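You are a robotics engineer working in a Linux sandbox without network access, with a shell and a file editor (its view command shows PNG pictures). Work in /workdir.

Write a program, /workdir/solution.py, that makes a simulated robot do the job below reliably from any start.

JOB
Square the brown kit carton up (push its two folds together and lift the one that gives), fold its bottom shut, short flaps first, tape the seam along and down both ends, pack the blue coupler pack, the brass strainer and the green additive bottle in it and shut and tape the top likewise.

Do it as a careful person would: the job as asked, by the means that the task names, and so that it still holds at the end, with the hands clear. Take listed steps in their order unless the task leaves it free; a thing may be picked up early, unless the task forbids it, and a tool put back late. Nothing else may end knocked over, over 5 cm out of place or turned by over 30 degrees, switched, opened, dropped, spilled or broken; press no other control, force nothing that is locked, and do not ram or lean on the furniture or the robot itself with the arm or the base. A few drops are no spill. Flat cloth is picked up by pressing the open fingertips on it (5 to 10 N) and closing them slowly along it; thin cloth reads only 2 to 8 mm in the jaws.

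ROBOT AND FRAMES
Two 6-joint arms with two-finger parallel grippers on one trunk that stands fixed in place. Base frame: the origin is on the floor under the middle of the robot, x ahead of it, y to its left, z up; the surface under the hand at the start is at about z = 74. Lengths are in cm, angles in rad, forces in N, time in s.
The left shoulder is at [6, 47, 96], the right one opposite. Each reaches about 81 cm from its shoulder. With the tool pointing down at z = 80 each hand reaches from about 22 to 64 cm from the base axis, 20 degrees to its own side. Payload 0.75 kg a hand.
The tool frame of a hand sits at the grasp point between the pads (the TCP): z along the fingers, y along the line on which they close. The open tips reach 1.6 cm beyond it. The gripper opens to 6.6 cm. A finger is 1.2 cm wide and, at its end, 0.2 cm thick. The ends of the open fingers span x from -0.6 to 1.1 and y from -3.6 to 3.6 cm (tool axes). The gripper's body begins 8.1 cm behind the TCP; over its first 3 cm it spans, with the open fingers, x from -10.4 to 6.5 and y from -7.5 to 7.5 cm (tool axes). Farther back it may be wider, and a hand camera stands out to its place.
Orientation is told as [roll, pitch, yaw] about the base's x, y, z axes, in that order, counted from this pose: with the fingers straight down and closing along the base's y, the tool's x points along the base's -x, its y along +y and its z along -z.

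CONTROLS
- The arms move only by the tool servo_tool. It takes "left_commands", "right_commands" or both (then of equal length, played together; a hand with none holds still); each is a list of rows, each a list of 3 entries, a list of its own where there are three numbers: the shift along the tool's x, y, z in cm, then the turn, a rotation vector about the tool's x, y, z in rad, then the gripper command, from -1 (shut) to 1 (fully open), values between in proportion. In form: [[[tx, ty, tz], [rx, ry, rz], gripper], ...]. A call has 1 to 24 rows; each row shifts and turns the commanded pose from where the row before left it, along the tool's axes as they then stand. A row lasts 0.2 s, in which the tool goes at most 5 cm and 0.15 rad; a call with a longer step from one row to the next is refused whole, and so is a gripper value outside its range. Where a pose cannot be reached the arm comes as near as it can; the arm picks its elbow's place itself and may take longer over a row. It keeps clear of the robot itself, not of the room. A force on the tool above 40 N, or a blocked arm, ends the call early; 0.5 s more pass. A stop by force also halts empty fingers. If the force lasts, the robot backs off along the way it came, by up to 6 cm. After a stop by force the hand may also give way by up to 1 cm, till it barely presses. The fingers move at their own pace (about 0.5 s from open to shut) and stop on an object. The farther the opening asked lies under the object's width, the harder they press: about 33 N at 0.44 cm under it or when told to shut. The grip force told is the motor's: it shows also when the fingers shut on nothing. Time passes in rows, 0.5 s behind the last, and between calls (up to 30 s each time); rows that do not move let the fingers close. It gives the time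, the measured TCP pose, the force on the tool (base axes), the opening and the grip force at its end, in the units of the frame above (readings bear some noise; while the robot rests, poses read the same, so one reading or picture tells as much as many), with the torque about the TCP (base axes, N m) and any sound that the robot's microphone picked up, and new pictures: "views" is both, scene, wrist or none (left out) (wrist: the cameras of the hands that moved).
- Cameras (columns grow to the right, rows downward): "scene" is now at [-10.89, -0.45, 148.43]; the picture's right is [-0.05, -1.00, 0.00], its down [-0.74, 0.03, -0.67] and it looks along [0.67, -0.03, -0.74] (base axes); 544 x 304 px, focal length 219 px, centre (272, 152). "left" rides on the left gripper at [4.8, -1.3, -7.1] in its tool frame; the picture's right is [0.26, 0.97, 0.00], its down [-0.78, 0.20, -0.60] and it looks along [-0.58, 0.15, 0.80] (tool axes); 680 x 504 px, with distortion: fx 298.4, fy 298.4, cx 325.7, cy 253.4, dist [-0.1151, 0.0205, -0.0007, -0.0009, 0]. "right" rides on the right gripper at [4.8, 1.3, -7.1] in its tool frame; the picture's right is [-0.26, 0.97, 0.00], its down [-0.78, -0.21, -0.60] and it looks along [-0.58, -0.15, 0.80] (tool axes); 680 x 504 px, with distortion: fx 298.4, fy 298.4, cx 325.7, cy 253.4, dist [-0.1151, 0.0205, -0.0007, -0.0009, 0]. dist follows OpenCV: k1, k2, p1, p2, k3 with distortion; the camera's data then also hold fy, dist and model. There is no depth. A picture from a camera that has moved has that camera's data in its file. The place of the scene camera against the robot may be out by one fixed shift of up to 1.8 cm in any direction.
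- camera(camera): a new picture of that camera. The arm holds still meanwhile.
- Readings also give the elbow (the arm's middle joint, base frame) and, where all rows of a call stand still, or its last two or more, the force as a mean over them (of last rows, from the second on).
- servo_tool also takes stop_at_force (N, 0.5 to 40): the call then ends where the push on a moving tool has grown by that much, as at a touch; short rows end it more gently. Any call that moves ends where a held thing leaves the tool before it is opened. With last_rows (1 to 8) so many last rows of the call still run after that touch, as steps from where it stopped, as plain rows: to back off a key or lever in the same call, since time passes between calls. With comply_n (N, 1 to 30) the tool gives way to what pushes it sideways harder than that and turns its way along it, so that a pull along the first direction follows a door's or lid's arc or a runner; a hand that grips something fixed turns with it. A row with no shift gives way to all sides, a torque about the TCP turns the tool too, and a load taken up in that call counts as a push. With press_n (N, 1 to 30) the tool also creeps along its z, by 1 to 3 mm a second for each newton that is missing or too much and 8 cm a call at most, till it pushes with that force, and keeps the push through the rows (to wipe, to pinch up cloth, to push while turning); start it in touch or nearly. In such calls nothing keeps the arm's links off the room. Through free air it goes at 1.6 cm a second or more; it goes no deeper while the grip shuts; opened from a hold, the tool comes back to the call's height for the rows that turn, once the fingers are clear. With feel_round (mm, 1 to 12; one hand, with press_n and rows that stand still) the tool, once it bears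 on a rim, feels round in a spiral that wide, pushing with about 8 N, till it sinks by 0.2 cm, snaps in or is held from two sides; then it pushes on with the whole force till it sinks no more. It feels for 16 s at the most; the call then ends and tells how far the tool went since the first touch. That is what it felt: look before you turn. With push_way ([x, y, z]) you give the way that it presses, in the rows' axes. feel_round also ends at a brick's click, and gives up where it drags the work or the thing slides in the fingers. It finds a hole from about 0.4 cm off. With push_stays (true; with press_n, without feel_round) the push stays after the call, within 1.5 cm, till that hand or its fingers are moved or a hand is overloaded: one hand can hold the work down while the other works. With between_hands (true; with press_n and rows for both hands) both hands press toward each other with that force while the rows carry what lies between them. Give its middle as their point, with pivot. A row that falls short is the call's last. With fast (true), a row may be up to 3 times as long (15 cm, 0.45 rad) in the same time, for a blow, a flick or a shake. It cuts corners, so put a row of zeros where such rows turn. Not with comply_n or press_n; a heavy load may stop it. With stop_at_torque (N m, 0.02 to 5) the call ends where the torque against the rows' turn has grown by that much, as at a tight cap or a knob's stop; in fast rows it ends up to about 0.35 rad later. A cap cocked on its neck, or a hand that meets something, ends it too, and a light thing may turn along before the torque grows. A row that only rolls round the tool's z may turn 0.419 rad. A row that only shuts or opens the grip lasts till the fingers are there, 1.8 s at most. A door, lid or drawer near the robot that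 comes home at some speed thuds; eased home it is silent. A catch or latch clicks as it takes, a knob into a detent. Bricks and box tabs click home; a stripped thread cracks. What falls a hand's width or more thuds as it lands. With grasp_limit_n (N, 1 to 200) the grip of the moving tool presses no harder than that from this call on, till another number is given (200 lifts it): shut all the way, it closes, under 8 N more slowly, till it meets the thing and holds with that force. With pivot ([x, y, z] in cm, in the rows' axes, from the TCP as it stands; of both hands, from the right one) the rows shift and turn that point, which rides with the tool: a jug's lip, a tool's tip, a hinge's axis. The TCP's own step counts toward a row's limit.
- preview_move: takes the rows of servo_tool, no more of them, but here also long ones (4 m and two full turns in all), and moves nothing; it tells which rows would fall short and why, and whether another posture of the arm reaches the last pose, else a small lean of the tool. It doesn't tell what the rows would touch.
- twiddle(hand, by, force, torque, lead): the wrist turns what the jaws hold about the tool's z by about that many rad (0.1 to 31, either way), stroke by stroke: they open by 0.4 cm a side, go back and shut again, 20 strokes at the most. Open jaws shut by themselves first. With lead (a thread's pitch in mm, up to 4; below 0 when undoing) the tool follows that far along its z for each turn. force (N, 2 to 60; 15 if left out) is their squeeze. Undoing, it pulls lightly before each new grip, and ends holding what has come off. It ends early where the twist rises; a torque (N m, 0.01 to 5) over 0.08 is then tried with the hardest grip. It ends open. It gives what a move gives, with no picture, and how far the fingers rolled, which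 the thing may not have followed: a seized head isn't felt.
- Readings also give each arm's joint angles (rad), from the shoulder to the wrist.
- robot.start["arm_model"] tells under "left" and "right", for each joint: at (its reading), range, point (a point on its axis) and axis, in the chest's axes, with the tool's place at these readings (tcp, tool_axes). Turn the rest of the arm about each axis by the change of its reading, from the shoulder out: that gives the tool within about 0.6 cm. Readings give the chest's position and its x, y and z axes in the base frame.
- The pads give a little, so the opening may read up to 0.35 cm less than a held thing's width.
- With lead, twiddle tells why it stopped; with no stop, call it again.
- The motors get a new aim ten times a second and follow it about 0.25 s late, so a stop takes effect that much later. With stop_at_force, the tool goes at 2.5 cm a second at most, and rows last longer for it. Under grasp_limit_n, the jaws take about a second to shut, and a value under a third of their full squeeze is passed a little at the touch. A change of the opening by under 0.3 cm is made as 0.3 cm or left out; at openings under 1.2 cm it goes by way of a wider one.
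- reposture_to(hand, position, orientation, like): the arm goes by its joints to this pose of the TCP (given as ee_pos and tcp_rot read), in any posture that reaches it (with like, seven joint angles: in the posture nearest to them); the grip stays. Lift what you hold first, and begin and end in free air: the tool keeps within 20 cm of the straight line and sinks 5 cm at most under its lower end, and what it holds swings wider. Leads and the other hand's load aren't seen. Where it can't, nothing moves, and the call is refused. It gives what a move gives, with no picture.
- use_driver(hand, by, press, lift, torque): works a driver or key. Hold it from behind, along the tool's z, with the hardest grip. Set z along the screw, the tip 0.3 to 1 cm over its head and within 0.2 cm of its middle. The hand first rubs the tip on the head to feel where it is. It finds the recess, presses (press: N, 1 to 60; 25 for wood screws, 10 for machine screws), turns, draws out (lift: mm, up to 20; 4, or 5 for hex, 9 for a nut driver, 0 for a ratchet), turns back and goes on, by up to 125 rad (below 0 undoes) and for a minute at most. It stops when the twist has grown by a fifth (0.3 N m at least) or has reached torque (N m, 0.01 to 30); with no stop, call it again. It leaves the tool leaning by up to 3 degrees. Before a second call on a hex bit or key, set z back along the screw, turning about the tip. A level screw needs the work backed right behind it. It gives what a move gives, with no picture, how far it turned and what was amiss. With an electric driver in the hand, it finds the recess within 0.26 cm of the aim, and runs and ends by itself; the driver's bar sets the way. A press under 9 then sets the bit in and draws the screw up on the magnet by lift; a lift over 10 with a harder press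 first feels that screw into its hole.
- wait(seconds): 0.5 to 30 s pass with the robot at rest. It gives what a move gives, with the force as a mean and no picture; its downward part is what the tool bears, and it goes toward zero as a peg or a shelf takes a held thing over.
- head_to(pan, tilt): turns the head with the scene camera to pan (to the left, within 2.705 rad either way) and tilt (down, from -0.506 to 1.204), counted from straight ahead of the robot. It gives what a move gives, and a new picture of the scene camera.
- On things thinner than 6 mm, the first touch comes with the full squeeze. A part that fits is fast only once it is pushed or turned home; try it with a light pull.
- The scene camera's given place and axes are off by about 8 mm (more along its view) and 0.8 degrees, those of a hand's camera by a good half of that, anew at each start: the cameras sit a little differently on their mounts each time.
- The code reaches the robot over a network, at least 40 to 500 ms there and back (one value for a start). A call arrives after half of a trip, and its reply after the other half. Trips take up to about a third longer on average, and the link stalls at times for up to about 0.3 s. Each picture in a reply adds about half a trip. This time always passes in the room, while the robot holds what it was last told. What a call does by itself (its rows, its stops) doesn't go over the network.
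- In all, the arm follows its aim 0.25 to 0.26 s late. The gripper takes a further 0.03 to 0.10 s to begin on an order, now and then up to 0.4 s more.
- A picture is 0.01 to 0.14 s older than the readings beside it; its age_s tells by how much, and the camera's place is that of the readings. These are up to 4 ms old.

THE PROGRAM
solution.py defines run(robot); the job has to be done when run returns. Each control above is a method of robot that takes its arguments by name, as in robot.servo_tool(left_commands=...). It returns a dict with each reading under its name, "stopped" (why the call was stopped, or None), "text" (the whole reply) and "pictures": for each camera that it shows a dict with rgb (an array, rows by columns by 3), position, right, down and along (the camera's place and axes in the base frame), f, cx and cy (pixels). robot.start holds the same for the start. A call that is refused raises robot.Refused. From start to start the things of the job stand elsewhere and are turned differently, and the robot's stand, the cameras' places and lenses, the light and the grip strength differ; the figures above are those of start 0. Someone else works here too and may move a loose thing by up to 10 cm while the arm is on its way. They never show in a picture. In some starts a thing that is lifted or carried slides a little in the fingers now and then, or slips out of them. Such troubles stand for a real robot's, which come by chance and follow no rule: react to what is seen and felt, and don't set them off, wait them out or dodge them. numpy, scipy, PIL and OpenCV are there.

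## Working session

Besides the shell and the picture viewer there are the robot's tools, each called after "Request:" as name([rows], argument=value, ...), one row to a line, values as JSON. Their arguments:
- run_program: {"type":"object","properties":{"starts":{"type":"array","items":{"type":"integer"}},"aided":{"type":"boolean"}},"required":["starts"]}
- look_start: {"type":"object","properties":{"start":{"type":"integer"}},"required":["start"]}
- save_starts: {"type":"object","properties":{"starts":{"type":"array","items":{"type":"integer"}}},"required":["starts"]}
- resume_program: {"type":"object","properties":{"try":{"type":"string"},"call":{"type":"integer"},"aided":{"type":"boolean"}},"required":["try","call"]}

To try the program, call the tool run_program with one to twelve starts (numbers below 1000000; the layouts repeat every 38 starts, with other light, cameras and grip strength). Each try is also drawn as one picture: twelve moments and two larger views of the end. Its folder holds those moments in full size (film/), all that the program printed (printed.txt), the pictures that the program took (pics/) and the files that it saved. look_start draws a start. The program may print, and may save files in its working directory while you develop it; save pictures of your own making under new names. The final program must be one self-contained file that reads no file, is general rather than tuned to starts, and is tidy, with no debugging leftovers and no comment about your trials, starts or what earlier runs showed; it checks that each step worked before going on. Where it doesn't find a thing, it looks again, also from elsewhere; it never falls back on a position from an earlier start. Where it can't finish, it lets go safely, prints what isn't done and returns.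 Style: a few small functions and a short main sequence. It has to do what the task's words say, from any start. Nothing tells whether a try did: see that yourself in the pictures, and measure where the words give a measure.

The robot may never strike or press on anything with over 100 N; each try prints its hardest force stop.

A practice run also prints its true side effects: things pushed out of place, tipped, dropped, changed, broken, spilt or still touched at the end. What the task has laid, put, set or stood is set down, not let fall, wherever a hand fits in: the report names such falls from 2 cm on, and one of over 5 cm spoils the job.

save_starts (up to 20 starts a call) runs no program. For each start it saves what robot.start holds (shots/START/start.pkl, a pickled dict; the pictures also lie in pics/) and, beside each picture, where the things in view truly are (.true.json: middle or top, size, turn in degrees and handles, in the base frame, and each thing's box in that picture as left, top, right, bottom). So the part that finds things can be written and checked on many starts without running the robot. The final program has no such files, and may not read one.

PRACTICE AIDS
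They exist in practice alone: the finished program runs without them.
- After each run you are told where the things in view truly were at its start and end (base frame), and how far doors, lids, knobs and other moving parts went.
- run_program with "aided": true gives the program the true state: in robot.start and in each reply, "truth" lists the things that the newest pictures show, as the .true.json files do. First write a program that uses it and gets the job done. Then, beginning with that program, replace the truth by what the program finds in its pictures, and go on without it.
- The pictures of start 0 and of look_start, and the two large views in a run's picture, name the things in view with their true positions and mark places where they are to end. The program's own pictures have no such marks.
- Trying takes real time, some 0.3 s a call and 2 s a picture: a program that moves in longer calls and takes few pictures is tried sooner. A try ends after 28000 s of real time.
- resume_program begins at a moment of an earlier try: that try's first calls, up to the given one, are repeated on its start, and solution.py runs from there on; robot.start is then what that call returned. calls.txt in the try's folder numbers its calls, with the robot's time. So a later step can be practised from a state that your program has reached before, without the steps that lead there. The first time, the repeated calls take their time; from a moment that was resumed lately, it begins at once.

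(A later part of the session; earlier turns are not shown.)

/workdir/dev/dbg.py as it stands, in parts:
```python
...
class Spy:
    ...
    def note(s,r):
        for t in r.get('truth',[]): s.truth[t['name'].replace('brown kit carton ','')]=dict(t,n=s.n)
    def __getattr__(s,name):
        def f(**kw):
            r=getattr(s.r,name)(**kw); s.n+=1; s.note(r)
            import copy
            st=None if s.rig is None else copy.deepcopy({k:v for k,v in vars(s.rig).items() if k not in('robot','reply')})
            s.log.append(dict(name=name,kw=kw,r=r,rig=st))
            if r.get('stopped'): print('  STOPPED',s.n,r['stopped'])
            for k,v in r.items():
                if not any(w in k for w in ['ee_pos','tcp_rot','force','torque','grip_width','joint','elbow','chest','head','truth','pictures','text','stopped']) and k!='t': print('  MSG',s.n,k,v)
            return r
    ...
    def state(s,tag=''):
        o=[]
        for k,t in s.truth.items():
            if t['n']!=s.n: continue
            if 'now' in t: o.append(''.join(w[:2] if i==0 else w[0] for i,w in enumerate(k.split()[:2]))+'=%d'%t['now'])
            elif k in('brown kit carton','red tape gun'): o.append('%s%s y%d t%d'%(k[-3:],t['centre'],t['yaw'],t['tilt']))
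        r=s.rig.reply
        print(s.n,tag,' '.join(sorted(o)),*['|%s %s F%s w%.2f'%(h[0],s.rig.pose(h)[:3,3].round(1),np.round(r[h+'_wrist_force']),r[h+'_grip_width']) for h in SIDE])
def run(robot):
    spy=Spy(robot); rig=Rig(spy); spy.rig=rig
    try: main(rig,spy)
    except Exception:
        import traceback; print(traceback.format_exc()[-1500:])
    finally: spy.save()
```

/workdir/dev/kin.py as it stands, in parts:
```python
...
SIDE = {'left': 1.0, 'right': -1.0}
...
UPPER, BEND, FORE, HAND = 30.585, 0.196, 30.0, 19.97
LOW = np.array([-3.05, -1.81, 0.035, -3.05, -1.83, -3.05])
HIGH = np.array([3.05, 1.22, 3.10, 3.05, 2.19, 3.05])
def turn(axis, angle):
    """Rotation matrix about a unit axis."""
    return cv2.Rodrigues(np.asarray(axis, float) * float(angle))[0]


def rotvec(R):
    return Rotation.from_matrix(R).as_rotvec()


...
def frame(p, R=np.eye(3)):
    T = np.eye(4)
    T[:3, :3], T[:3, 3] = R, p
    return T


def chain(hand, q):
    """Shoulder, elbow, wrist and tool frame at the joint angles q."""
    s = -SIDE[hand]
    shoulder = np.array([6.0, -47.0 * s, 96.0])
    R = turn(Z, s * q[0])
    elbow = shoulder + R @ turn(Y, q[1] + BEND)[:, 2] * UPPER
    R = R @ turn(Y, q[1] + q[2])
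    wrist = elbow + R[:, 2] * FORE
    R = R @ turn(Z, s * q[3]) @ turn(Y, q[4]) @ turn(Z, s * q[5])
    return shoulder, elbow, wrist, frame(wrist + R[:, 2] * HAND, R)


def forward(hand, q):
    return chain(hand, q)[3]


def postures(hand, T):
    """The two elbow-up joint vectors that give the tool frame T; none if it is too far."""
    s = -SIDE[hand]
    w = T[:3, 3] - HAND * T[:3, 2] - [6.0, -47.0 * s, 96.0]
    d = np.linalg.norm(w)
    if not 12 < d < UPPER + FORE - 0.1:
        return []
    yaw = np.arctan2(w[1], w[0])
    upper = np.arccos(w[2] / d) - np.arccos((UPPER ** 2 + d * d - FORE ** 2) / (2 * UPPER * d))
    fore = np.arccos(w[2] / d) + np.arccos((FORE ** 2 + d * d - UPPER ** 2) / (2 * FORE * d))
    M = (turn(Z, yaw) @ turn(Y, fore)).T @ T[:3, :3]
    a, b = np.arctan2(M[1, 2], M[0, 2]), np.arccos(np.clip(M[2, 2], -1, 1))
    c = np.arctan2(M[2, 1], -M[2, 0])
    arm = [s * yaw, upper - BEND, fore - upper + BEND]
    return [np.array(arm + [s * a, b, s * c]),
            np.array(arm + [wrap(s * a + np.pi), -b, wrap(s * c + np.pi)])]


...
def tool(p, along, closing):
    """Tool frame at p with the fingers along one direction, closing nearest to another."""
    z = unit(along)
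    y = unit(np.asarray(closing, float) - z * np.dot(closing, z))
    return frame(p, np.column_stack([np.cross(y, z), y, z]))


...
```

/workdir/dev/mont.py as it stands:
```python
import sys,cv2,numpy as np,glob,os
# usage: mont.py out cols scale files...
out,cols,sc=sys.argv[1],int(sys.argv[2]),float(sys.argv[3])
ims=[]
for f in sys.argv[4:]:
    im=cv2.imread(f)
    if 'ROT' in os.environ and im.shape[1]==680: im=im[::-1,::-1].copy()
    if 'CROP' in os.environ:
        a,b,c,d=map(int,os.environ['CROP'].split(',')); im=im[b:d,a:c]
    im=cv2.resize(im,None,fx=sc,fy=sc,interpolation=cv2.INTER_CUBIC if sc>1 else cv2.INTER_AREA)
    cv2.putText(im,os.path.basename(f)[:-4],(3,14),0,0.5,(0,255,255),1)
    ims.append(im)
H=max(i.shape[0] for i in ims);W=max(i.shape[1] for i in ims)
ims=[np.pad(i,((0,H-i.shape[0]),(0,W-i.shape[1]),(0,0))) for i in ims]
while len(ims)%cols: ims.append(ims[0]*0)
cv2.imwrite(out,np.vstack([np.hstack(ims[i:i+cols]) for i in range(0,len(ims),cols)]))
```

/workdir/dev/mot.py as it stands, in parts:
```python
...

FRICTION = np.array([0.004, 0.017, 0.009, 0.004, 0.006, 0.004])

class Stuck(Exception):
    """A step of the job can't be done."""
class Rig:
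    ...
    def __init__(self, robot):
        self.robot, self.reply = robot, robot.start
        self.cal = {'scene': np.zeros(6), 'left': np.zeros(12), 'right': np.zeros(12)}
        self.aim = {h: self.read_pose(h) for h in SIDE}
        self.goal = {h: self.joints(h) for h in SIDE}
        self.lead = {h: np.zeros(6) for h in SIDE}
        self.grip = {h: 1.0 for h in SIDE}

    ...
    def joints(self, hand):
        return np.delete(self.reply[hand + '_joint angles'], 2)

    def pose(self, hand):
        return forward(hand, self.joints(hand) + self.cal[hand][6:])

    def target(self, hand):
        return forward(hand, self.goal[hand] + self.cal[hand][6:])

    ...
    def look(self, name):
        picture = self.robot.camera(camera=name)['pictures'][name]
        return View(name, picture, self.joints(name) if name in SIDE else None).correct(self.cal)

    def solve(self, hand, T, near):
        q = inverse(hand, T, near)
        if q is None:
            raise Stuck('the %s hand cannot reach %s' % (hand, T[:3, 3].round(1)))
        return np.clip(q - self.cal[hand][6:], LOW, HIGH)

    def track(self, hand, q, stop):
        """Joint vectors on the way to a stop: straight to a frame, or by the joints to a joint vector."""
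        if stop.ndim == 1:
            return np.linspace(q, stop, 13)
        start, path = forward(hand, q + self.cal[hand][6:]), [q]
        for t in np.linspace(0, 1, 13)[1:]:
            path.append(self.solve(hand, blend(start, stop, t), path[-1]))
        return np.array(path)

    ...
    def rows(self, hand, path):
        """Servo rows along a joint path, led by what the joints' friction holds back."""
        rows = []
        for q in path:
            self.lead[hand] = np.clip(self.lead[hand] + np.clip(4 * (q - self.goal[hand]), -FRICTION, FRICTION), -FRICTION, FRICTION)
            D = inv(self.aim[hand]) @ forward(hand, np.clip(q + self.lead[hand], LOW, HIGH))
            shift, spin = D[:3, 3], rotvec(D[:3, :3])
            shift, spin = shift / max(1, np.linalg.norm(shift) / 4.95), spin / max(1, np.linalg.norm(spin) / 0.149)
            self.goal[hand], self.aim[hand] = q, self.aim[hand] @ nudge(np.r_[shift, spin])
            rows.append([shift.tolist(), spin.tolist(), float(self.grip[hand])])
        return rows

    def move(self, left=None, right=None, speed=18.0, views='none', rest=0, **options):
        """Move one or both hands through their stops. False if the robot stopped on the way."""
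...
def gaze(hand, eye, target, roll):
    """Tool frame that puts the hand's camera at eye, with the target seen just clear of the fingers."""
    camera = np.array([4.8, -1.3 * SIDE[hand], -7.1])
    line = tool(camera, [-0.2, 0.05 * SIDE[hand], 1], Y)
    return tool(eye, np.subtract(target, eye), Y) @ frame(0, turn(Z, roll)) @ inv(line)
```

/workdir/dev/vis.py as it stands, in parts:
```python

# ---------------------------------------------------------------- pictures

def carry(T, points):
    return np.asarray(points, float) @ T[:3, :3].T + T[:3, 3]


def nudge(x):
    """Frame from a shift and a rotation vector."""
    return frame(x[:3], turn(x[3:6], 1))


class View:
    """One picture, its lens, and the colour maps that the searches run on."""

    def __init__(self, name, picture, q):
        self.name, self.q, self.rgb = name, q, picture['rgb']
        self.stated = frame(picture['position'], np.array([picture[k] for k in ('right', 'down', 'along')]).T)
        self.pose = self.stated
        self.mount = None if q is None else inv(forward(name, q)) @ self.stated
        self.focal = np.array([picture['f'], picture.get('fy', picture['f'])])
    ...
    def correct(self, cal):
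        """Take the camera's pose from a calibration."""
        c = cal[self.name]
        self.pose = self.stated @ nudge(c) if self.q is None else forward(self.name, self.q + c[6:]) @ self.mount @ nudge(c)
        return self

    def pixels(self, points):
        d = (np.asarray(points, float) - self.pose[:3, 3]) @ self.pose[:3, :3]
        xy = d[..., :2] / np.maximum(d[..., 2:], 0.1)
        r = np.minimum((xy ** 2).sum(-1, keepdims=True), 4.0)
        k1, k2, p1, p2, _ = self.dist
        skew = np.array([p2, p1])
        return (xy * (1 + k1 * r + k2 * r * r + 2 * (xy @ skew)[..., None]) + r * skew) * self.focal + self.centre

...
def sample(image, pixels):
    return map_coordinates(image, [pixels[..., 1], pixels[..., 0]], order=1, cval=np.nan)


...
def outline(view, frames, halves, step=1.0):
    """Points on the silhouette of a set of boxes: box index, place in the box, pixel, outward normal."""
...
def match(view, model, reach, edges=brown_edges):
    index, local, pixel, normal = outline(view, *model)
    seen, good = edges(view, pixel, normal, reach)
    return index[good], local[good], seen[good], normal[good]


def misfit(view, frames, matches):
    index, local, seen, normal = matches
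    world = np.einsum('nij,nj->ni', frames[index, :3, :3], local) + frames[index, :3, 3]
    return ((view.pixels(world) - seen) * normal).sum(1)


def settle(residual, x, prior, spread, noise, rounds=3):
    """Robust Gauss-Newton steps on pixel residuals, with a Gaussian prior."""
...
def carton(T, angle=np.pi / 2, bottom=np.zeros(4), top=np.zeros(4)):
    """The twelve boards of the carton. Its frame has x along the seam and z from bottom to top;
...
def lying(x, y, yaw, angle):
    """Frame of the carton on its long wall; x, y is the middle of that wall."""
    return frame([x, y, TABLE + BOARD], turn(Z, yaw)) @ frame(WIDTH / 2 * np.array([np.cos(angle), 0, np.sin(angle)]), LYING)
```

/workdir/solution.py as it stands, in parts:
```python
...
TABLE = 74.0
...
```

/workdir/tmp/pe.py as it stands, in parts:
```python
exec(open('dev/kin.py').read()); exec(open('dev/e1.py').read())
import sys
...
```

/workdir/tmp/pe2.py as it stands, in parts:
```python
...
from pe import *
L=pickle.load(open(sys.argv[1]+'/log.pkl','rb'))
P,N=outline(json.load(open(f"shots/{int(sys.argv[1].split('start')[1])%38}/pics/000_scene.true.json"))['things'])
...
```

```bash
cd /workdir && cat > dev/off.py <<'E'
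# offline helpers
import pickle,json,sys,time,glob
for _f in ['kin','vis','mot']: exec(open(f'/workdir/dev/{_f}.py').read())
np.set_printoptions(suppress=True,linewidth=200,precision=2)
def load(run):
    d=glob.glob(f'/workdir/runs/{int(run):03d}_*')[0]; return pickle.load(open(d+'/log.pkl','rb'))
def qq(r,h): return np.delete(np.array(r[h+'_joint angles']),2)
def allviews(L):
    out=[]; last=None
    for i,e in enumerate(L):
        r=e['r']
        if 'left_joint angles' in r: last=r
        for n,p in r.get('pictures',{}).items():
            v=View(n,p,qq(last,n) if n in SIDE else None); v.i=i; v.truth={t['name'].replace('brown kit carton ',''):t for t in r.get('truth',[])}; v.reply=last; out.append(v)
    return out
def dots(im,P,col,r=1):
    for p in P:
        if np.isfinite(p).all() and abs(p).max()<3000: cv2.circle(im,(int(round(p[0]*16)),int(round(p[1]*16))),r*16,col,-1,cv2.LINE_AA,4)
def wire(im,v,frames,halves,col=(0,255,255)):
    for T,h in zip(frames,halves):
        for a,s,t in itertools.product(range(3),(-1,1),(-1,1)):
            p=np.roll([0,s,t],a)*h+np.linspace(-h[a],h[a],8)[:,None]*np.eye(3)[a]
            w=carry(T,p)
            if ((w-v.pose[:3,3])@v.pose[:3,2]>2).all(): cv2.polylines(im,[(v.pixels(w)*16).astype(np.int32)],False,col,1,cv2.LINE_AA,4)
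def sheet(ims,cols,sc=1,out='/workdir/tmp/a.png'):
    H=max(i.shape[0] for i in ims);W=max(i.shape[1] for i in ims)
    ims=[np.pad(i,((0,H-i.shape[0]),(0,W-i.shape[1]),(0,0))) for i in ims]
    while len(ims)%cols: ims.append(ims[0]*0)
    cv2.imwrite(out,cv2.resize(np.vstack([np.hstack(ims[i:i+cols]) for i in range(0,len(ims),cols)]),None,fx=sc,fy=sc,interpolation=cv2.INTER_AREA))
def bgr(v): return v.rgb[:,:,::-1].copy()
def grav(h,q):
    def U(q):
        s,e,w,T=chain(h,q); return 9.8e-2*(.8*(s[2]*.3+e[2]*.7)+.75*(e[2]+w[2])/2+.8*(T@[-1.5,0,-11,1])[2])
    return -np.array([(U(q+d*1e-4)-U(q))/1e-4 for d in np.eye(6)])
E
cat > tmp/t.py <<'E'
exec(open('dev/off.py').read())
from scipy.optimize import least_squares
L=load(6)
for h in SIDE:
    E=[e for e in L if e['name']=='servo_tool' and e['r']['pictures']]
    err=np.array([qq(e['r'],h)-e['rig']['goal'][h]-e['rig']['lead'][h] for e in E]); G=np.array([grav(h,qq(e['r'],h)) for e in E]); S=np.array([e['rig']['lead'][h]/FRICTION for e in E])
    for j in range(6):
        A=np.c_[G[:,j],-S[:,j]]; x=np.linalg.lstsq(A,err[:,j],rcond=1e-3)[0]; print(h,j,x*1000,'res',(np.std(A@x-err[:,j])*1000).round(1),'G',G[:,j].min().round(2),G[:,j].max().round(2))
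V=[v for v in allviews(L) if v.name!='scene']
model=carton(lying(40,-7.5,-np.pi/2,.035),.035)
ims=[]
for h in SIDE:
    W=[v for v in V if v.name==h]
    for v in W: v.g=grav(h,v.q); e=L[v.i].get('rig'); v.s=e['lead'][h]/FRICTION if e else np.zeros(6)
    x=np.zeros(30); base=np.r_[[.4]*3,[.008]*3,[.03]*6]
    def setp(v,x): return v.correct({h:np.r_[x[:6],x[6:12]+x[12:18]*v.g+x[18:24]*np.tanh(v.g/.03)-x[24:30]*v.s]})
    for name,sp,reaches in [('off',np.r_[base,[1e-6]*18],[40,25,12,6,4]),('comp',np.r_[base,[.03]*6,[1e-6]*12],[8,4]),('back',np.r_[base,[1e-6]*6,[.01]*6,[1e-6]*6],[8,4]),('all',np.r_[base,[.03]*6,[.01]*12],[8,4])]:
        for reach in reaches:
            M=[match(setp(v,x),model,reach) for v in W]
            res=lambda x:np.concatenate([misfit(setp(v,x),model[0],m) for v,m in zip(W,M)])
            x=settle(res,x,0*x,sp,reach/8)
        r=np.abs(res(x)); print(h,name,len(r),np.median(r).round(2),np.percentile(r,90).round(2),x[:3],np.degrees(x[3:6]),*np.degrees(x[6:]).reshape(-1,6))
    for v,m in list(zip(W,M))[1:4]:
        im=bgr(v); dots(im,outline(v,*model)[2],(0,0,255)); dots(im,m[2],(0,255,0)); ims.append(im)
sheet(ims,3,.8)
E
time python3 tmp/t.py
```

```text
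left 0 [0.   2.29] res 2.0 G -0.0 -0.0
left 1 [ 3.25 18.88] res 3.2 G 1.11 7.83
left 2 [1.54 8.39] res 4.4 G 2.72 3.89
left 3 [13.14  1.9 ] res 5.5 G -0.53 0.0
left 4 [13.5   6.04] res 3.5 G -0.34 0.51
left 5 [-21.36   6.31] res 6.4 G -0.09 0.08
right 0 [0.   3.41] res 2.2 G -0.0 -0.0
right 1 [ 3.3  16.16] res 4.5 G 0.57 8.49
right 2 [ 1.99 10.03] res 3.5 G 2.67 3.76
right 3 [13.52  3.36] res 2.5 G -0.43 -0.02
right 4 [8.8  5.18] res 2.8 G -0.26 0.32
right 5 [12.84  4.1 ] res 3.7 G -0.07 0.08
left off 2653 0.3 1.18 [ 0.67  0.21 -0.5 ] [-0.19 -0.35 -0.12] [-1.51 -0.43  0.29  5.33 -0.69 -2.09] [ 0.  0. -0. -0. -0.  0.] [ 0. -0.  0. -0. -0.  0.] [ 0. -0.  0.  0. -0.  0.]
left comp 2726 0.25 0.98 [ 0.59  0.23 -0.48] [-0.2  -0.28 -0.01] [-1.65 -0.55  0.67  5.57 -0.63 -2.23] [ 0.    0.03 -0.08  0.14 -0.31  0.01] [ 0. -0.  0. -0. -0. -0.] [-0. -0.  0.  0.  0.  0.]
left back 2647 0.29 1.16 [ 0.6   0.3  -0.56] [-0.15 -0.29 -0.05] [-1.53 -0.19  0.17  5.29 -0.68 -2.11] [ 0.  0. -0. -0. -0.  0.] [ 0.   -0.02  0.02 -0.15 -0.07  0.04] [ 0. -0.  0.  0. -0.  0.]
left all 2731 0.22 0.87 [ 0.58  0.27 -0.46] [-0.14 -0.22 -0.03] [-1.68 -0.41  0.69  5.52 -0.59 -2.32] [ 0.    0.02 -0.12  0.14 -0.26 -0.44] [ 0.   -0.05  0.08 -0.08 -0.02  0.08] [-0.   -0.01  0.02  0.03  0.03  0.15]
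right off 2181 0.39 1.46 [-0.25  0.14 -0.67] [-0.38  0.09  0.28] [ 0.12 -0.    0.45  1.04 -2.12  2.72] [ 0.  0. -0.  0. -0.  0.] [ 0. -0.  0.  0. -0.  0.] [-0. -0.  0.  0. -0.  0.]
right comp 2322 0.2 0.85 [-0.16  0.19 -0.44] [-0.21  0.01  0.23] [-0.01 -1.27  0.92  1.21 -2.32  2.59] [0.   0.11 0.08 0.48 0.15 0.16] [ 0. -0.  0.  0. -0.  0.] [-0.  0.  0. -0. -0.  0.]
right back 2223 0.37 1.39 [-0.26  0.18 -0.6 ] [-0.31  0.1   0.28] [ 0.07 -0.06  0.43  1.21 -2.09  2.69] [ 0.  0. -0.  0. -0.  0.] [ 0.   -0.01  0.05  0.15 -0.03  0.18] [-0. -0.  0.  0. -0.  0.]
right all 2346 0.2 0.85 [-0.14  0.17 -0.45] [-0.24 -0.    0.22] [-0.01 -1.14  0.97  1.22 -2.29  2.63] [ 0.    0.11  0.02  0.34  0.34 -0.06] [ 0.   -0.13  0.11  0.07 -0.02  0.03] [-0.02  0.   -0.   -0.   -0.01  0.03]
real	0m13.306s
user	0m18.960s
sys	0m0.611s
```

View /workdir/tmp/a.png

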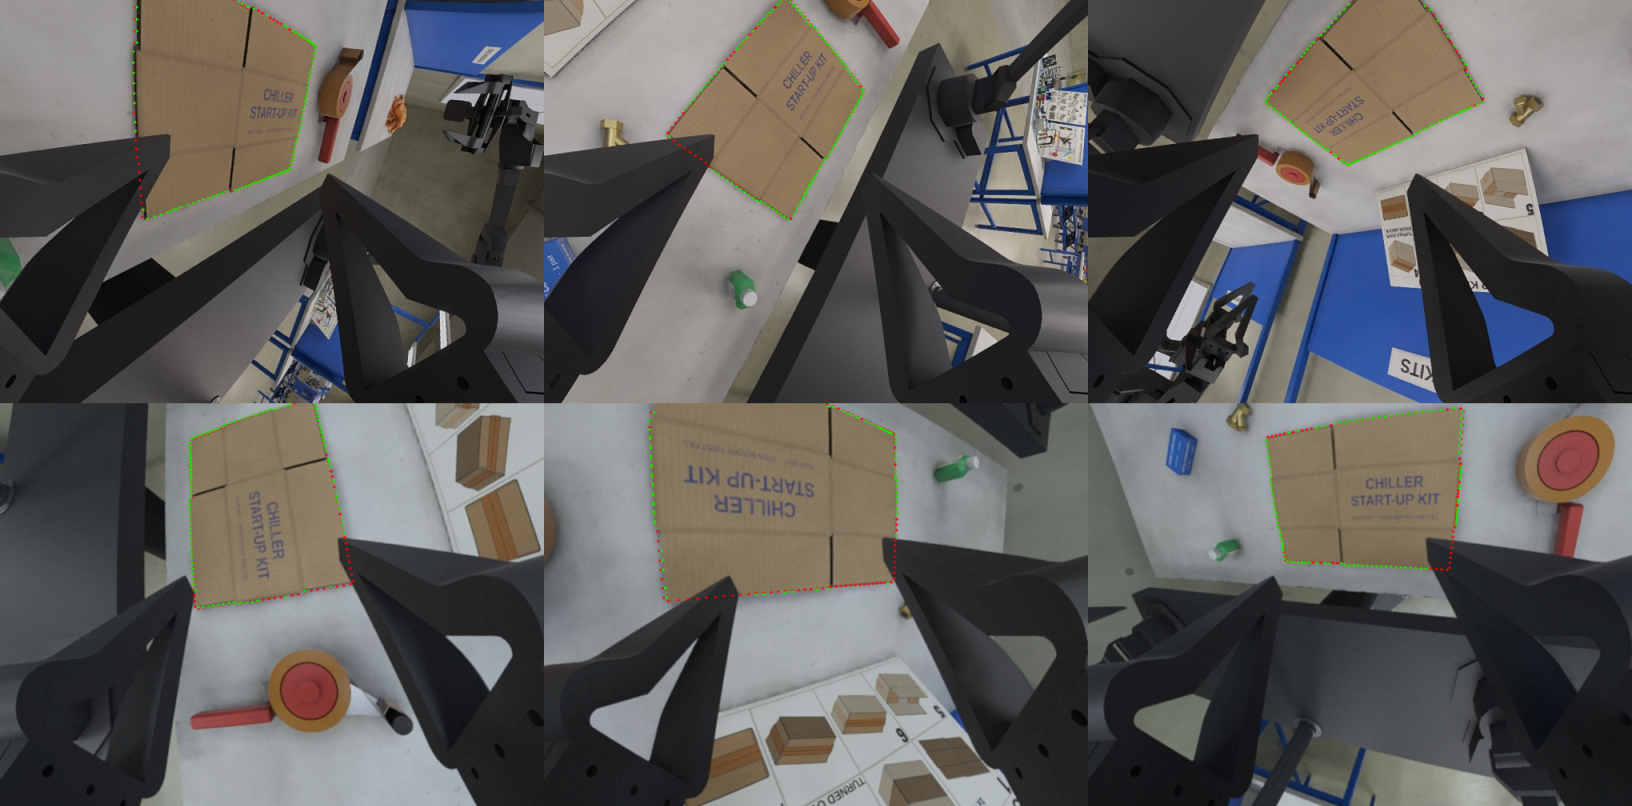

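```bash
cd /workdir && python3 - <<'E'
s=open('dev/kin.py').read()
a=s.index('def chain'); b=s.index('def postures')
s=s[:a]+'''def chain(hand, q):
    """The joints' points and axes, and the tool frame, at the joint angles q."""
    s = -SIDE[hand]
    shoulder = np.array([6.0, -47.0 * s, 96.0])
    A = turn(Z, s * q[0])
    B = A @ turn(Y, q[1] + q[2])
    C = B @ turn(Z, s * q[3]) @ turn(Y, q[4])
    elbow = shoulder + A @ turn(Y, q[1] + BEND)[:, 2] * UPPER
    wrist = elbow + B[:, 2] * FORE
    return (np.array([shoulder, shoulder, elbow, wrist, wrist, wrist]),
            np.array([s * Z, A[:, 1], A[:, 1], s * B[:, 2], C[:, 1], s * C[:, 2]]),
            frame(wrist + C[:, 2] * HAND, C @ turn(Z, s * q[5])))


def forward(hand, q):
    return chain(hand, q)[2]


def torques(hand, q, loads):
    """Joint torques (N m) of forces (base axes) that act at points of the tool frame."""
    points, axes, T = chain(hand, q)
    return sum((np.cross(T[:3] @ np.r_[at, 1] - points, force) * axes).sum(1) for at, force in loads) / 100


def own_weight(hand, q):
    points, axes, _ = chain(hand, q)
    elbow, wrist = (points[2:4] - points[0]) @ np.cross(axes[1], Z)
    links = [0, 0.0916 * elbow + 0.0368 * wrist, 0.0368 * (wrist - elbow), 0, 0, 0]
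    return torques(hand, q, [([-1.5, 0, -11], -7.84 * Z)]) + links


'''+s[b:]
open('dev/kin.py','w').write(s)
s=open('dev/off.py').read(); s=s[:s.index('def grav')]+'grav=own_weight\n'; open('dev/off.py','w').write(s)
E
cat > tmp/t.py <<'E'
exec(open('dev/off.py').read())
L=load(6)
for h in SIDE:
    E=[e for e in L if e['name']=='servo_tool' and e['r']['pictures']]
    err=np.array([qq(e['r'],h)-e['rig']['goal'][h]-e['rig']['lead'][h] for e in E]); G=np.array([grav(h,qq(e['r'],h)) for e in E])
    tau=np.array([torques(h,qq(e['r'],h),[([0,0,0],e['r'][h+'_wrist_force'])])+chain(h,qq(e['r'],h))[1]@e['r'][h+'_wrist_torque'] for e in E])
    for j in range(6):
        A=np.c_[err[:,j],G[:,j]]; x=np.linalg.lstsq(A,tau[:,j],rcond=None)[0]; print(h,j,x,'res',np.std(A@x-tau[:,j]).round(3),np.std(tau[:,j]).round(3))
E
python3 tmp/t.py
```

```text
left 0 [75.81  0.  ] res 0.483 0.536
left 1 [14.86 -0.02] res 0.573 0.635
left 2 [104.13  -0.16] res 0.509 1.107
left 3 [3.41 0.01] res 0.194 0.196
left 4 [-36.1   -0.21] res 0.615 0.718
left 5 [ 0.67 -0.05] res 0.026 0.028
right 0 [39.98  0.  ] res 0.474 0.502
right 1 [2.27 0.03] res 0.339 0.369
right 2 [96.06 -0.16] res 0.27 1.051
right 3 [-12.5   0.2] res 0.152 0.161
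right 4 [-71.84  -0.51] res 0.401 0.652
right 5 [ 1.07 -0.08] res 0.027 0.028
```

```bash
cd /workdir && python3 - <<'E'
s=open('dev/vis.py').read()
s=s.replace("forward(self.name, self.q + c[6:]) @ self.mount @ nudge(c)","true_pose(self.name, self.q, c) @ self.mount @ nudge(c)")
s=s.replace('''class View:''','''def joint_error(hand, q, cal):
    """True less read joint angles: fixed offsets, and a shoulder that bends under the arm."""
    return cal[6:12] + cal[12] * own_weight(hand, q) * np.eye(6)[1]


def true_pose(hand, q, cal):
    return forward(hand, q + joint_error(hand, q, cal))


class View:''')
open('dev/vis.py','w').write(s)
s=open('dev/mot.py').read()
s=s.replace("np.zeros(12)","np.zeros(13)")
s=s.replace("forward(hand, self.joints(hand) + self.cal[hand][6:])","true_pose(hand, self.joints(hand), self.cal[hand])")
s=s.replace("forward(hand, self.goal[hand] + self.cal[hand][6:])","true_pose(hand, self.goal[hand], self.cal[hand])")
s=s.replace("q - self.cal[hand][6:]","q - joint_error(hand, q, self.cal[hand])")
s=s.replace("forward(hand, q + self.cal[hand][6:])","true_pose(hand, q, self.cal[hand])")
s=s.replace("np.clip(q + self.lead[hand], LOW, HIGH)","np.clip(q + self.lead[hand] - SAG * own_weight(hand, q), LOW, HIGH)")
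s=s.replace("FRICTION = np.array([0.004, 0.017, 0.009, 0.004, 0.006, 0.004])","FRICTION = np.array([0.003, 0.017, 0.009, 0.003, 0.0055, 0.004])\nSAG = np.array([0, 0.0033, 0.0018, 0.013, 0.011, 0])")
open('dev/mot.py','w').write(s)
E
cat > tmp/design.py <<'E'
exec(open('dev/off.py').read())
L=load(6); V=allviews(L)
cs=[]
for s in range(38):
    t=[t for t in json.load(open(f'shots/{s}/pics/000_scene.true.json'))['things'] if t['name'].endswith('inside')][0]
    a=np.radians(t['yaw']); u=turn(Z,a); cs.append((np.array([*t['top'][:2],74.6])+u@[7.5,5,0],a))
print(np.min([c[0] for c in cs],0),np.max([c[0] for c in cs],0))
rng=np.random.default_rng(0)
sp=np.r_[[.4]*3,[.008]*3,.02,.015,.015,.05,.03,.04,.001]; SP=np.r_[sp,sp,5,5,.3]
cand={}
for hi,h in enumerate(SIDE):
    W=[v for v in V if v.name==h]; free=cv2.erode((np.max([v.bright for v in W],0)>.6).astype(np.uint8),np.ones((15,15))).astype(float); v=W[0]
    cand[h]=[]
    while len(cand[h])<70:
        eye=np.round([rng.uniform(24,56),SIDE[h]*rng.uniform(15,50)-6,rng.uniform(100,120)]); roll=round(rng.uniform(-2.5,2.5),1)
        ok=True
        for c,a in cs[::2]:
            T=gaze(h,eye,c,roll); qs=postures(h,T)
            if not qs: ok=False;break
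            q=qs[0]
            if not((q>LOW+.2).all() and (q<HIGH-.2).all() and .5<q[2]<2.6 and q[4]>.4 and abs(q[3])<1.5 and abs(q[5])<2.2 and T[0,3]<54): ok=False;break
        if not ok: continue
        I=[]
        for c,a in [cs[7],cs[14],cs[16]]:
            p=c-turn(Z,a)@[7.5,0,0]; v.q=postures(h,gaze(h,eye,c,roll))[0]
            mod=lambda x:carton(lying(p[0]+x[26],p[1]+x[27],a+x[28],.035),.035); x=np.zeros(29)
            v.correct({h:x[:13]}); m=outline(v,*mod(x),step=3); g=np.nan_to_num(sample(free,m[2]))>.9; m=[k[g] for k in m]
            J=np.zeros((g.sum(),29))
            for k in list(range(13*hi,13*hi+13))+[26,27,28]:
                d=np.eye(29)[k]*SP*1e-3; J[:,k]=misfit(v.correct({h:d[13*hi:13*hi+13]}),mod(d)[0],m)*1e3
            N=J[:,13*hi+6:13*hi+12]/sp[6:12]*.0015
            I.append(J.T@np.linalg.solve(N@N.T+np.eye(len(J))*1.0,J))
        cand[h].append((eye,roll,np.array(I),v.q))
Js=[]
for hi,h in enumerate(SIDE):
    for T in [tool([40,SIDE[h]*15,78],-Z,Y),tool([42,SIDE[h]*5,90],[0,-SIDE[h],-.3],X),tool([45,SIDE[h]*35,78],[.5,0,-1],Y)]:
        q=postures(h,T)[0]; J=np.zeros((6,29))
        for k in range(13):
            D=inv(T)@true_pose(h,q,np.eye(13)[k]*sp*1e-3); J[:,13*hi+k]=np.r_[D[:3,3],10*rotvec(D[:3,:3])]*1e3
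        Js.append(J)
Js=np.vstack(Js)
def score(sel):
    I=sum(cand[h][i][2] for h in SIDE for i in sel[h])+np.eye(29)
    return np.sqrt(np.mean([np.trace(Js@inv(i)@Js.T)/6 for i in I]))
for n in [3,4,5,6]:
    sel={h:list(range(n)) for h in SIDE}
    for it in range(3):
        for h in SIDE:
            for k in range(n):
                def f(i): sel[h][k]=i; return score(sel)
                sel[h][k]=min(range(70),key=f)
    print(n,score(sel))
    if n==5:
        for h in SIDE:
            for i in sel[h]: print(h,cand[h][i][0],cand[h][i][1],cand[h][i][3])
E
time OPENBLAS_NUM_THREADS=1 python3 tmp/design.py
```

```text
[ 30.69 -34.23  74.6 ] [53.75 -1.74 74.6 ]
3 0.31052164897200185
4 0.2646854764739167
5 0.23671537395681888
left [ 25.  13. 113.] 0.7 [ 1.03 -0.02  1.59 -0.04  0.96  0.13]
left [ 49.  20. 105.] 1.8 [ 0.49  0.44  1.21  0.64  1.16 -1.5 ]
left [ 34.  16. 113.] -1.5 [ 0.62 -0.11  2.03  1.    0.59  1.25]
left [ 37.  38. 100.] -0.7 [-0.12  0.28  2.08  1.28  1.4  -0.55]
left [ 49.  40. 113.] -0.7 [-0.13  0.44  1.33  1.11  1.7   0.43]
right [ 33. -50. 102.] 2.1 [-0.64 -0.01  2.45  1.19  1.31  0.5 ]
right [ 26. -21. 106.] -0.5 [ 0.97 -0.08  1.88 -0.42  1.1   0.61]
right [ 51. -43. 104.] 0.9 [-0.18  0.54  1.37  0.83  1.57  0.54]
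right [ 25. -27. 105.] 1.2 [ 0.66 -0.56  2.52 -0.08  0.41  1.76]
right [ 49. -42. 104.] -1.9 [ 0.09  0.23  1.55  0.48  1.28 -1.95]
6 0.21790712759571945
real	0m8.300s
user	0m7.816s
sys	0m0.462s
```

```bash
cd /workdir
cat > dev/cal.py <<'E'


# ---------------------------------------------------------------- calibration

FLAT = 0.035
ARM_SPREAD = np.r_[[0.4] * 3, [0.008] * 3, 0.02, 0.015, 0.015, 0.05, 0.03, 0.04, 0.001]
SURVEY = {'left': [((25, 13, 113), 0.7), ((49, 20, 105), 1.8), ((37, 38, 100), -0.7), ((49, 40, 113), -0.7), ((34, 18, 113), -1.4)],
          'right': [((49, -42, 104), -1.9), ((26, -21, 106), -0.5), ((25, -27, 105), 1.2), ((33, -50, 102), 2.1), ((51, -43, 104), 0.9)]}


def plan_view(view, image, z, cell=0.5):
    """A picture's map laid flat at a height, with the base x and y of its cells."""
    x, y = np.meshgrid(np.arange(10, 85, cell), np.arange(-85, 65, cell), indexing='ij')
    return sample(image, view.pixels(np.dstack([x, y, np.full_like(x, z)]))), x, y


def find_flat(view):
    """Rough x, y and yaw of the flat carton, or None."""
    brown, x, y = plan_view(view, np.where(view.brown > 0.15, 1.0, -1.0) * (view.bright > 0.4), TABLE + 0.8)
    brown, best = np.nan_to_num(brown), (0.45, None)
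    grid = np.dstack(np.meshgrid(*[np.arange(-28, 28.1, 0.5)] * 2, indexing='ij'))
    for yaw in np.radians(np.arange(-150, -29, 2)):
        beyond = (np.abs(grid @ turn(Z, yaw)[:2, :2]) - [18.5, 13.1]).max(2)
        kernel = (beyond < 0) - 0.5 * ((beyond > 0) & (beyond < 2))
        score = cv2.filter2D(brown, -1, kernel / np.abs(kernel).sum(), borderType=cv2.BORDER_CONSTANT)
        k = score.argmax()
        if score.flat[k] > best[0]:
            best = score.flat[k], np.array([x.flat[k] - 7.5 * np.cos(yaw), y.flat[k] - 7.5 * np.sin(yaw), yaw])
    return best[1]


def adjust(views, place):
    """Fit joint offsets, camera mounts and the flat carton's place to its outline in all views."""
    def unpack(x):
        return {'scene': x[3:9], 'left': x[9:22], 'right': x[22:35]}, carton(lying(*x[:3], FLAT), FLAT)

    def residual(x):
        cal, (frames, _) = unpack(x)
        return np.concatenate([misfit(v.correct(cal), frames, m) for v, m in zip(views, matches)])

    x = prior = np.r_[place, np.zeros(32)]
    spread = np.r_[3, 3, 0.1, [1.5] * 3, [0.015] * 3, ARM_SPREAD, ARM_SPREAD]
    for reach in (60, 45, 30, 18, 10, 6, 4):
        cal, model = unpack(x)
        matches = [match(v.correct(cal), model, reach if v.name in SIDE else reach // 4 + 2) for v in views]
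        x = settle(residual, x, prior, spread, reach / 7, rounds=2)
    return unpack(x)[0], x[:3], np.count_nonzero(np.abs(residual(x)) < 1.5) / len(views)


def calibrate(rig):
    """Look at the flat carton from several postures to learn the arms' true poses; gives its place."""
    rig.reply = rig.robot.head_to(pan=-0.1, tilt=0.88)
    place = find_flat(rig.views()[0])
    for _ in range(3):
        middle = [42, -15, TABLE] if place is None else lying(*place, FLAT)[:3, 3]
        middle, views = np.clip(middle, [31, -34, 0], [54, -2, 99]), []
        for k in range(5):
            rig.move(views='wrist', rest=1, speed=22, **{h: postures(h, gaze(h, SURVEY[h][k][0], middle, SURVEY[h][k][1]))[0] for h in SIDE})
            views += rig.views()
        views.append(rig.look('scene'))
        before, place = place, find_flat(views[-1])
        if before is not None and place is not None and np.abs(place - before).max() < 1.2:
            cal, fitted, support = adjust(views, place)
            print('support', support)
            if support > 45:
                rig.cal = cal
                return fitted
    raise Stuck('the flat carton was not found')
E
cat > mk <<'E'
#!/usr/bin/env python3
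import sys,glob,pickle,base64,py_compile,os
os.chdir('/workdir'); a=sys.argv[1:]; res='RESUME=None\n'
if a and a[0]=='-r':
    d=glob.glob('runs/%03d_*'%int(a[1]))[0]; n=int(a[2]); a=a[3:]
    e=[e for e in pickle.load(open(d+'/log.pkl','rb')) if e.get('n')==n][0]
    res='RESUME=%r\n'%base64.b64encode(pickle.dumps((n,e['rig']))); print('resume',d,n)
base=open('dev/BASE').read().split()
open('solution.py','w').write(''.join(open(f'dev/{f}.py').read() for f in base+a)+res+open('dev/dbg.py').read())
py_compile.compile('solution.py',doraise=True)
E
echo kin vis mot cal > dev/BASE
sed -i "s/for _f in \['kin','vis','mot'\]/for _f in open('\/workdir\/dev\/BASE').read().split()/; s/v.i=i;/v.i=i; v.n=e.get('n',i);/" dev/off.py
sed -i '1a import os; os.environ["OPENBLAS_NUM_THREADS"]="1"' dev/off.py
python3 - <<'E'
s=open('dev/dbg.py').read()
s=s.replace("dict(name=name,kw=kw,r=r,rig=st)","dict(name=name,kw=kw,r=r,rig=st,n=s.n)").replace("'text','stopped']","'text','stopped','taken']")
s=s.replace("    try: main(rig,spy)","""    if RESUME:
        import base64; spy.n,st=pickle.loads(base64.b64decode(RESUME)); vars(rig).update(st); spy.note(robot.start)
    try: main(rig,spy)""")
open('dev/dbg.py','w').write(s)
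E
cat > tmp/t.py <<'E'
exec(open('dev/off.py').read())
for s in range(38):
    r=pickle.load(open(f'shots/{s}/start.pkl','rb')); v=View('scene',r['pictures']['scene'],None)
    t=[t for t in json.load(open(f'shots/{s}/pics/000_scene.true.json'))['things'] if t['name'].endswith('inside')][0]
    a=np.radians(t['yaw']); p=np.array(t['top'])+turn(Z,a)@[0,5,0]
    f=find_flat(v); print(s,None if f is None else f-[p[0],p[1],a],end='; ')
E
time python3 tmp/t.py
cat > dev/e3.py <<'E'
def tip(F,p,lean,side):
    """tool with its tip at p (carton table frame), leaning outward"""
    z=np.array([side*np.sin(lean),0,-np.cos(lean)])
    return F@tool(np.array(p)-1.6*z,z,side*Y)
def main(rig,spy):
    place=calibrate(rig); rig.place=place
    print(place,{k:(v[:3],np.degrees(v[3:])) for k,v in rig.cal.items()})
    F=frame([*place[:2],TABLE],turn(Z,place[2])); d=np.radians
    L=lambda u,z,l=45:tip(F,[u,0,z+.6*np.sin(d(l))],d(l),1); R=lambda u,z,l:tip(F,[u+.6*np.cos(d(l)),0,z+.6*np.sin(d(l))],d(l),-1)
    rig.move(left=postures('left',L(-12.5,12))[0],right=postures('right',R(27.5,12,20))[0]); spy.state()
    rig.move(left=L(-12.5,.1),right=R(27.2,.15,20),speed=8,views='both'); spy.state('down'); print(rig.target('left')[:3,3],rig.target('right')[:3,3])
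    rig.move(left=L(-11.4,.0),right=R(25.5,.15,20),speed=4); spy.state('push')
    for u,z,l in [(25.0,2,25),(24,4.5,35),(21.5,7.5,45),(17.5,10.5,45),(13.5,12,45),(11.4,12,45)]:
        rig.move(right=R(u,z,l),speed=6,views='both' if z in(2,7.5) or u<12 else 'none'); spy.state(u)
    rig.move(right=R(20,14,45),speed=6,views='scene'); spy.state('rel')
    rig.reply=spy.wait(seconds=10); spy.state('wait')
E
./mk e3
```

```text
0 None; 1 [-0.39 -0.85  0.02]; 2 [2.38 0.13 0.02]; 3 [ 2.04 -3.46  0.  ]; 4 [-0.84  1.1   0.02]; 5 [-2.98  0.78  0.07]; 6 [-0.46  1.65  0.03]; 7 [-1.17  2.81  0.05]; 8 [-0.99 -0.51  0.02]; 9 [-0.86  1.61  0.07]; 10 [-0.28  0.74  0.05]; 11 None; 12 None; 13 None; 14 None; 15 [-0.99  0.55  0.07]; 16 [ 0.68 -2.49  0.03]; 17 [ 0.75 -1.62  0.  ]; 18 [-0.82 -1.98  0.02]; 19 [3. 0. 0.]; 20 [-1.12 -1.43  0.02]; 21 [-0.12  0.53  0.03]; 22 [ 0.25  1.35 -0.02]; 23 [ 0.55 -1.2   0.02]; 24 [-1.56  1.44  0.  ]; 25 [-1.46 -0.82  0.05]; 26 [ 0.57 -0.74  0.  ]; 27 [-1.42  1.    0.03]; 28 None; 29 [0.08 0.03 0.02]; 30 [-2.18  2.18 -0.07]; 31 [-2.84 -1.37  0.05]; 32 [-0.75 -0.51  0.03]; 33 [-0.15  0.1   0.02]; 34 [0.03 0.85 0.03]; 35 [0.98 0.67 0.05]; 36 [ 1.7  -2.46  0.02]; 37 [ 0.14 -0.28  0.02]; 
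real	0m7.901s
user	0m7.558s
sys	0m0.180s
```

Request:
run_program(starts=[19], aided=true)

```text
start 19: the program ran to its end; ended at 56 s after 19 calls; force stops 0; side effects: kit carton left is still touched; picture: runs/007_start19/film.png
truly, at the start (base frame, cm): brown kit carton middle [40.0, -7.5, 74.2], turned -90.0 degrees; blue coupler pack middle [53.9, 27.3, 75.7], turned -37.0 degrees; brown kit carton inside top [35.0, -7.5, 81.8], turned -90.0 degrees; brass strainer middle [57.4, 8.2, 75.2], turned 121.0 degrees; green additive bottle middle [30.4, 18.5, 77.9], turned 127.0 degrees; brown kit carton left bottom flap middle [31.0, -4.0, 74.8], turned to 0.0 degrees (shut 90.0, open 0.0); brown kit carton front bottom flap middle [30.6, -7.5, 74.2], turned to 0.0 degrees (shut 90.0, open 0.0); brown kit carton back bottom flap middle [30.6, -22.5, 75.1], turned to 0.0 degrees (shut 90.0, open 0.0); brown kit carton left wall middle [40.0, -4.0, 74.8], turned to 2.0 degrees (shut 90.0, open 0.0); brown kit carton back wall middle [40.0, -22.5, 75.1], turned to 178.0 degrees (shut 90.0, open 0.0); brown kit carton left top flap middle [49.0, -4.0, 74.8], turned to 0.0 degrees (shut 90.0, open 0.0); brown kit carton front top flap middle [49.4, -7.5, 74.2], turned to 0.0 degrees (shut 90.0, open 0.0); brown kit carton back top flap middle [49.4, -22.5, 75.1], turned to 0.0 degrees (shut 90.0, open 0.0)
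truly, at the end (base frame, cm): brown kit carton middle [40.0, -6.8, 74.2], turned -90.0 degrees; blue coupler pack middle [53.9, 27.3, 75.7], turned -37.0 degrees; brown kit carton inside top [35.1, -6.8, 81.8], turned -90.0 degrees; brass strainer middle [57.4, 8.2, 75.2], turned 121.0 degrees; green additive bottle middle [30.4, 18.5, 77.9], turned 127.0 degrees; brown kit carton left wall middle [40.0, -3.3, 74.8], turned to 2.0 degrees (shut 90.0, open 0.0); brown kit carton left top flap middle [49.0, -3.3, 74.8], turned to 0.0 degrees (shut 90.0, open 0.0); brown kit carton left bottom flap middle [31.0, -3.2, 74.8], turned to 0.0 degrees (shut 90.0, open 0.0); brown kit carton front top flap middle [49.4, -6.8, 74.2], turned to 0.0 degrees (shut 90.0, open 0.0); brown kit carton front bottom flap middle [30.6, -6.7, 74.2], turned to 0.0 degrees (shut 90.0, open 0.0); brown kit carton back wall middle [40.0, -21.8, 75.1], turned to 178.0 degrees (shut 90.0, open 0.0); brown kit carton back top flap middle [49.4, -21.8, 75.1], turned to 0.0 degrees (shut 90.0, open 0.0); brown kit carton back bottom flap middle [30.6, -21.7, 75.1], turned to 0.0 degrees (shut 90.0, open 0.0); red tape gun middle [41.4, -48.8, 76.9], turned 5.0 degrees; leaflet middle [77.9, -15.0, 87.3], turned -90.0 degrees
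truly, parts that move: brown kit carton left bottom flap turns from 90 (shut) to 0 (open) degrees: 0 at the start, 0 to 0 on the way, 0 at the end; brown kit carton front bottom flap turns from 90 (shut) to 0 (open) degrees: 0 at the start, 0 to 0 on the way, 0 at the end; brown kit carton back bottom flap turns from 90 (shut) to 0 (open) degrees: 0 at the start, 0 to 0 on the way, 0 at the end; brown kit carton left wall turns from 90 (shut) to 0 (open) degrees: 2 at the start, 2 to 2 on the way, 2 at the end; brown kit carton back wall turns from 90 (shut) to 0 (open) degrees: 178 at the start, 178 to 178 on the way, 178 at the end; brown kit carton left top flap turns from 90 (shut) to 0 (open) degrees: 0 at the start, 0 to 0 on the way, 0 at the end; brown kit carton front top flap turns from 90 (shut) to 0 (open) degrees: 0 at the start, 0 to 0 on the way, 0 at the end; brown kit carton back top flap turns from 90 (shut) to 0 (open) degrees: 0 at the start, 0 to 0 on the way, 0 at the end
.92, -0.26,  0.13,  5.29, -0.67, -2.03, -0.05])), 'right': (array([-0.09,  0.16, -0.38]), array([-0.18, -0.06,  0.08, -0.34, -0.25,  0.31,  1.08, -2.15,  2.28,  0.03]))}
9  bab=0 bat=0 baw=178 frt=0 gun[41.4, -48.8, 76.9] y5 t0 leb=0 let=0 lew=2 rib=0 rit=0 riw=2 ton[40.0, -7.5, 74.2] y-90 t0 |l [42.6  6.2 90.2] F[-3.  4.  0.] w6.60 |r [ 41.5 -36.   88.3] F[ 3. -0. -1.] w6.60
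10 down bab=0 bat=0 baw=178 frt=0 gun[41.4, -48.8, 76.9] y5 t0 leb=0 let=0 lew=2 rib=0 rit=0 riw=2 ton[40.0, -7.5, 74.2] y-90 t0 |l [41.   5.6 76.9] F[-2.  2.  1.] w6.60 |r [ 40.9 -35.5  76.3] F[-2. -0.  2.] w6.60
[40.5   6.06 75.65] [ 40.63 -35.88  75.86]
11 push bab=0 bat=0 baw=178 frt=0 gun[41.4, -48.8, 76.9] y5 t0 leb=0 let=0 lew=2 rib=0 rit=0 riw=2 ton[40.0, -7.0, 74.2] y-90 t0 |l [40.9  4.6 76.7] F[-3.  3.  1.] w6.60 |r [ 41.1 -33.8  76.4] F[-3. -2.  2.] w6.60
12 25.0 bat=0 baw=178 frb=0 frt=0 gun[41.4, -48.8, 76.9] y5 t0 leb=0 let=0 lew=2 rib=0 rit=0 riw=2 ton[40.0, -6.8, 74.2] y-90 t0 |l [40.9  4.5 76.8] F[-2.  2.  2.] w6.60 |r [ 40.9 -33.4  78.3] F[ 2.  1. -4.] w6.60
13 24 bab=0 bat=0 baw=178 frb=0 frt=0 leb=0 let=0 lew=2 rib=0 rit=0 riw=2 ton[40.0, -6.8, 74.2] y-90 t0 |l [40.9  4.5 76.8] F[-3.  2.  1.] w6.60 |r [ 40.8 -32.5  80.7] F[ 4.  0. -2.] w6.60
14 21.5 bab=0 bat=0 baw=178 frb=0 frt=0 gun[41.4, -48.8, 76.9] y5 t0 leb=0 let=0 lew=2 rit=0 riw=2 ton[40.0, -6.8, 74.2] y-90 t0 |l [41.   4.5 76.8] F[-2.  2.  2.] w6.60 |r [ 40.7 -30.4  83.8] F[ 3. -1. -2.] w6.60
15 17.5 bab=0 bat=0 baw=178 frb=0 frt=0 gun[41.4, -48.8, 76.9] y5 t0 leb=0 let=0 lew=2 rit=0 riw=2 ton[40.0, -6.8, 74.2] y-90 t0 |l [41.   4.5 76.8] F[-2.  2.  2.] w6.60 |r [ 40.9 -26.4  86.8] F[-0. -0. -2.] w6.60
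16 13.5 bab=0 bat=0 baw=178 frb=0 frt=0 gun[41.4, -48.8, 76.9] y5 t0 leb=0 let=0 lew=2 rit=0 riw=2 ton[40.0, -6.8, 74.2] y-90 t0 |l [41.1  4.5 76.9] F[-1.  2.  2.] w6.60 |r [ 40.9 -22.4  88.4] F[-0.  0. -3.] w6.60
17 11.4 bab=0 bat=0 baw=178 frb=0 frt=0 gun[41.4, -48.8, 76.9] y5 t0 leb=0 let=0 lew=2 ton[40.0, -6.8, 74.2] y-90 t0 |l [41.1  4.5 76.9] F[-2.  2.  2.] w6.60 |r [ 40.8 -20.3  88.4] F[-3. -2. -0.] w6.60
18 rel bab=0 bat=0 baw=178 frb=0 frt=0 gun[41.4, -48.8, 76.9] y5 t0 leb=0 let=0 lew=2 ton[40.0, -6.8, 74.2] y-90 t0 |l [41.   4.4 76.7] F[-1.  0.  2.] w6.60 |r [ 40.7 -28.9  90.2] F[ 4.  1. -1.] w6.60
19 wait bab=0 bat=0 baw=178 frb=0 frt=0 gun[41.4, -48.8, 76.9] y5 t0 leb=0 let=0 lew=2 ton[40.0, -6.8, 74.2] y-90 t0 |l [41.   4.4 76.7] F[-1.  1.  3.] w6.60 |r [ 40.6 -29.   90.2] F[ 3.  1. -1.] w6.60
```

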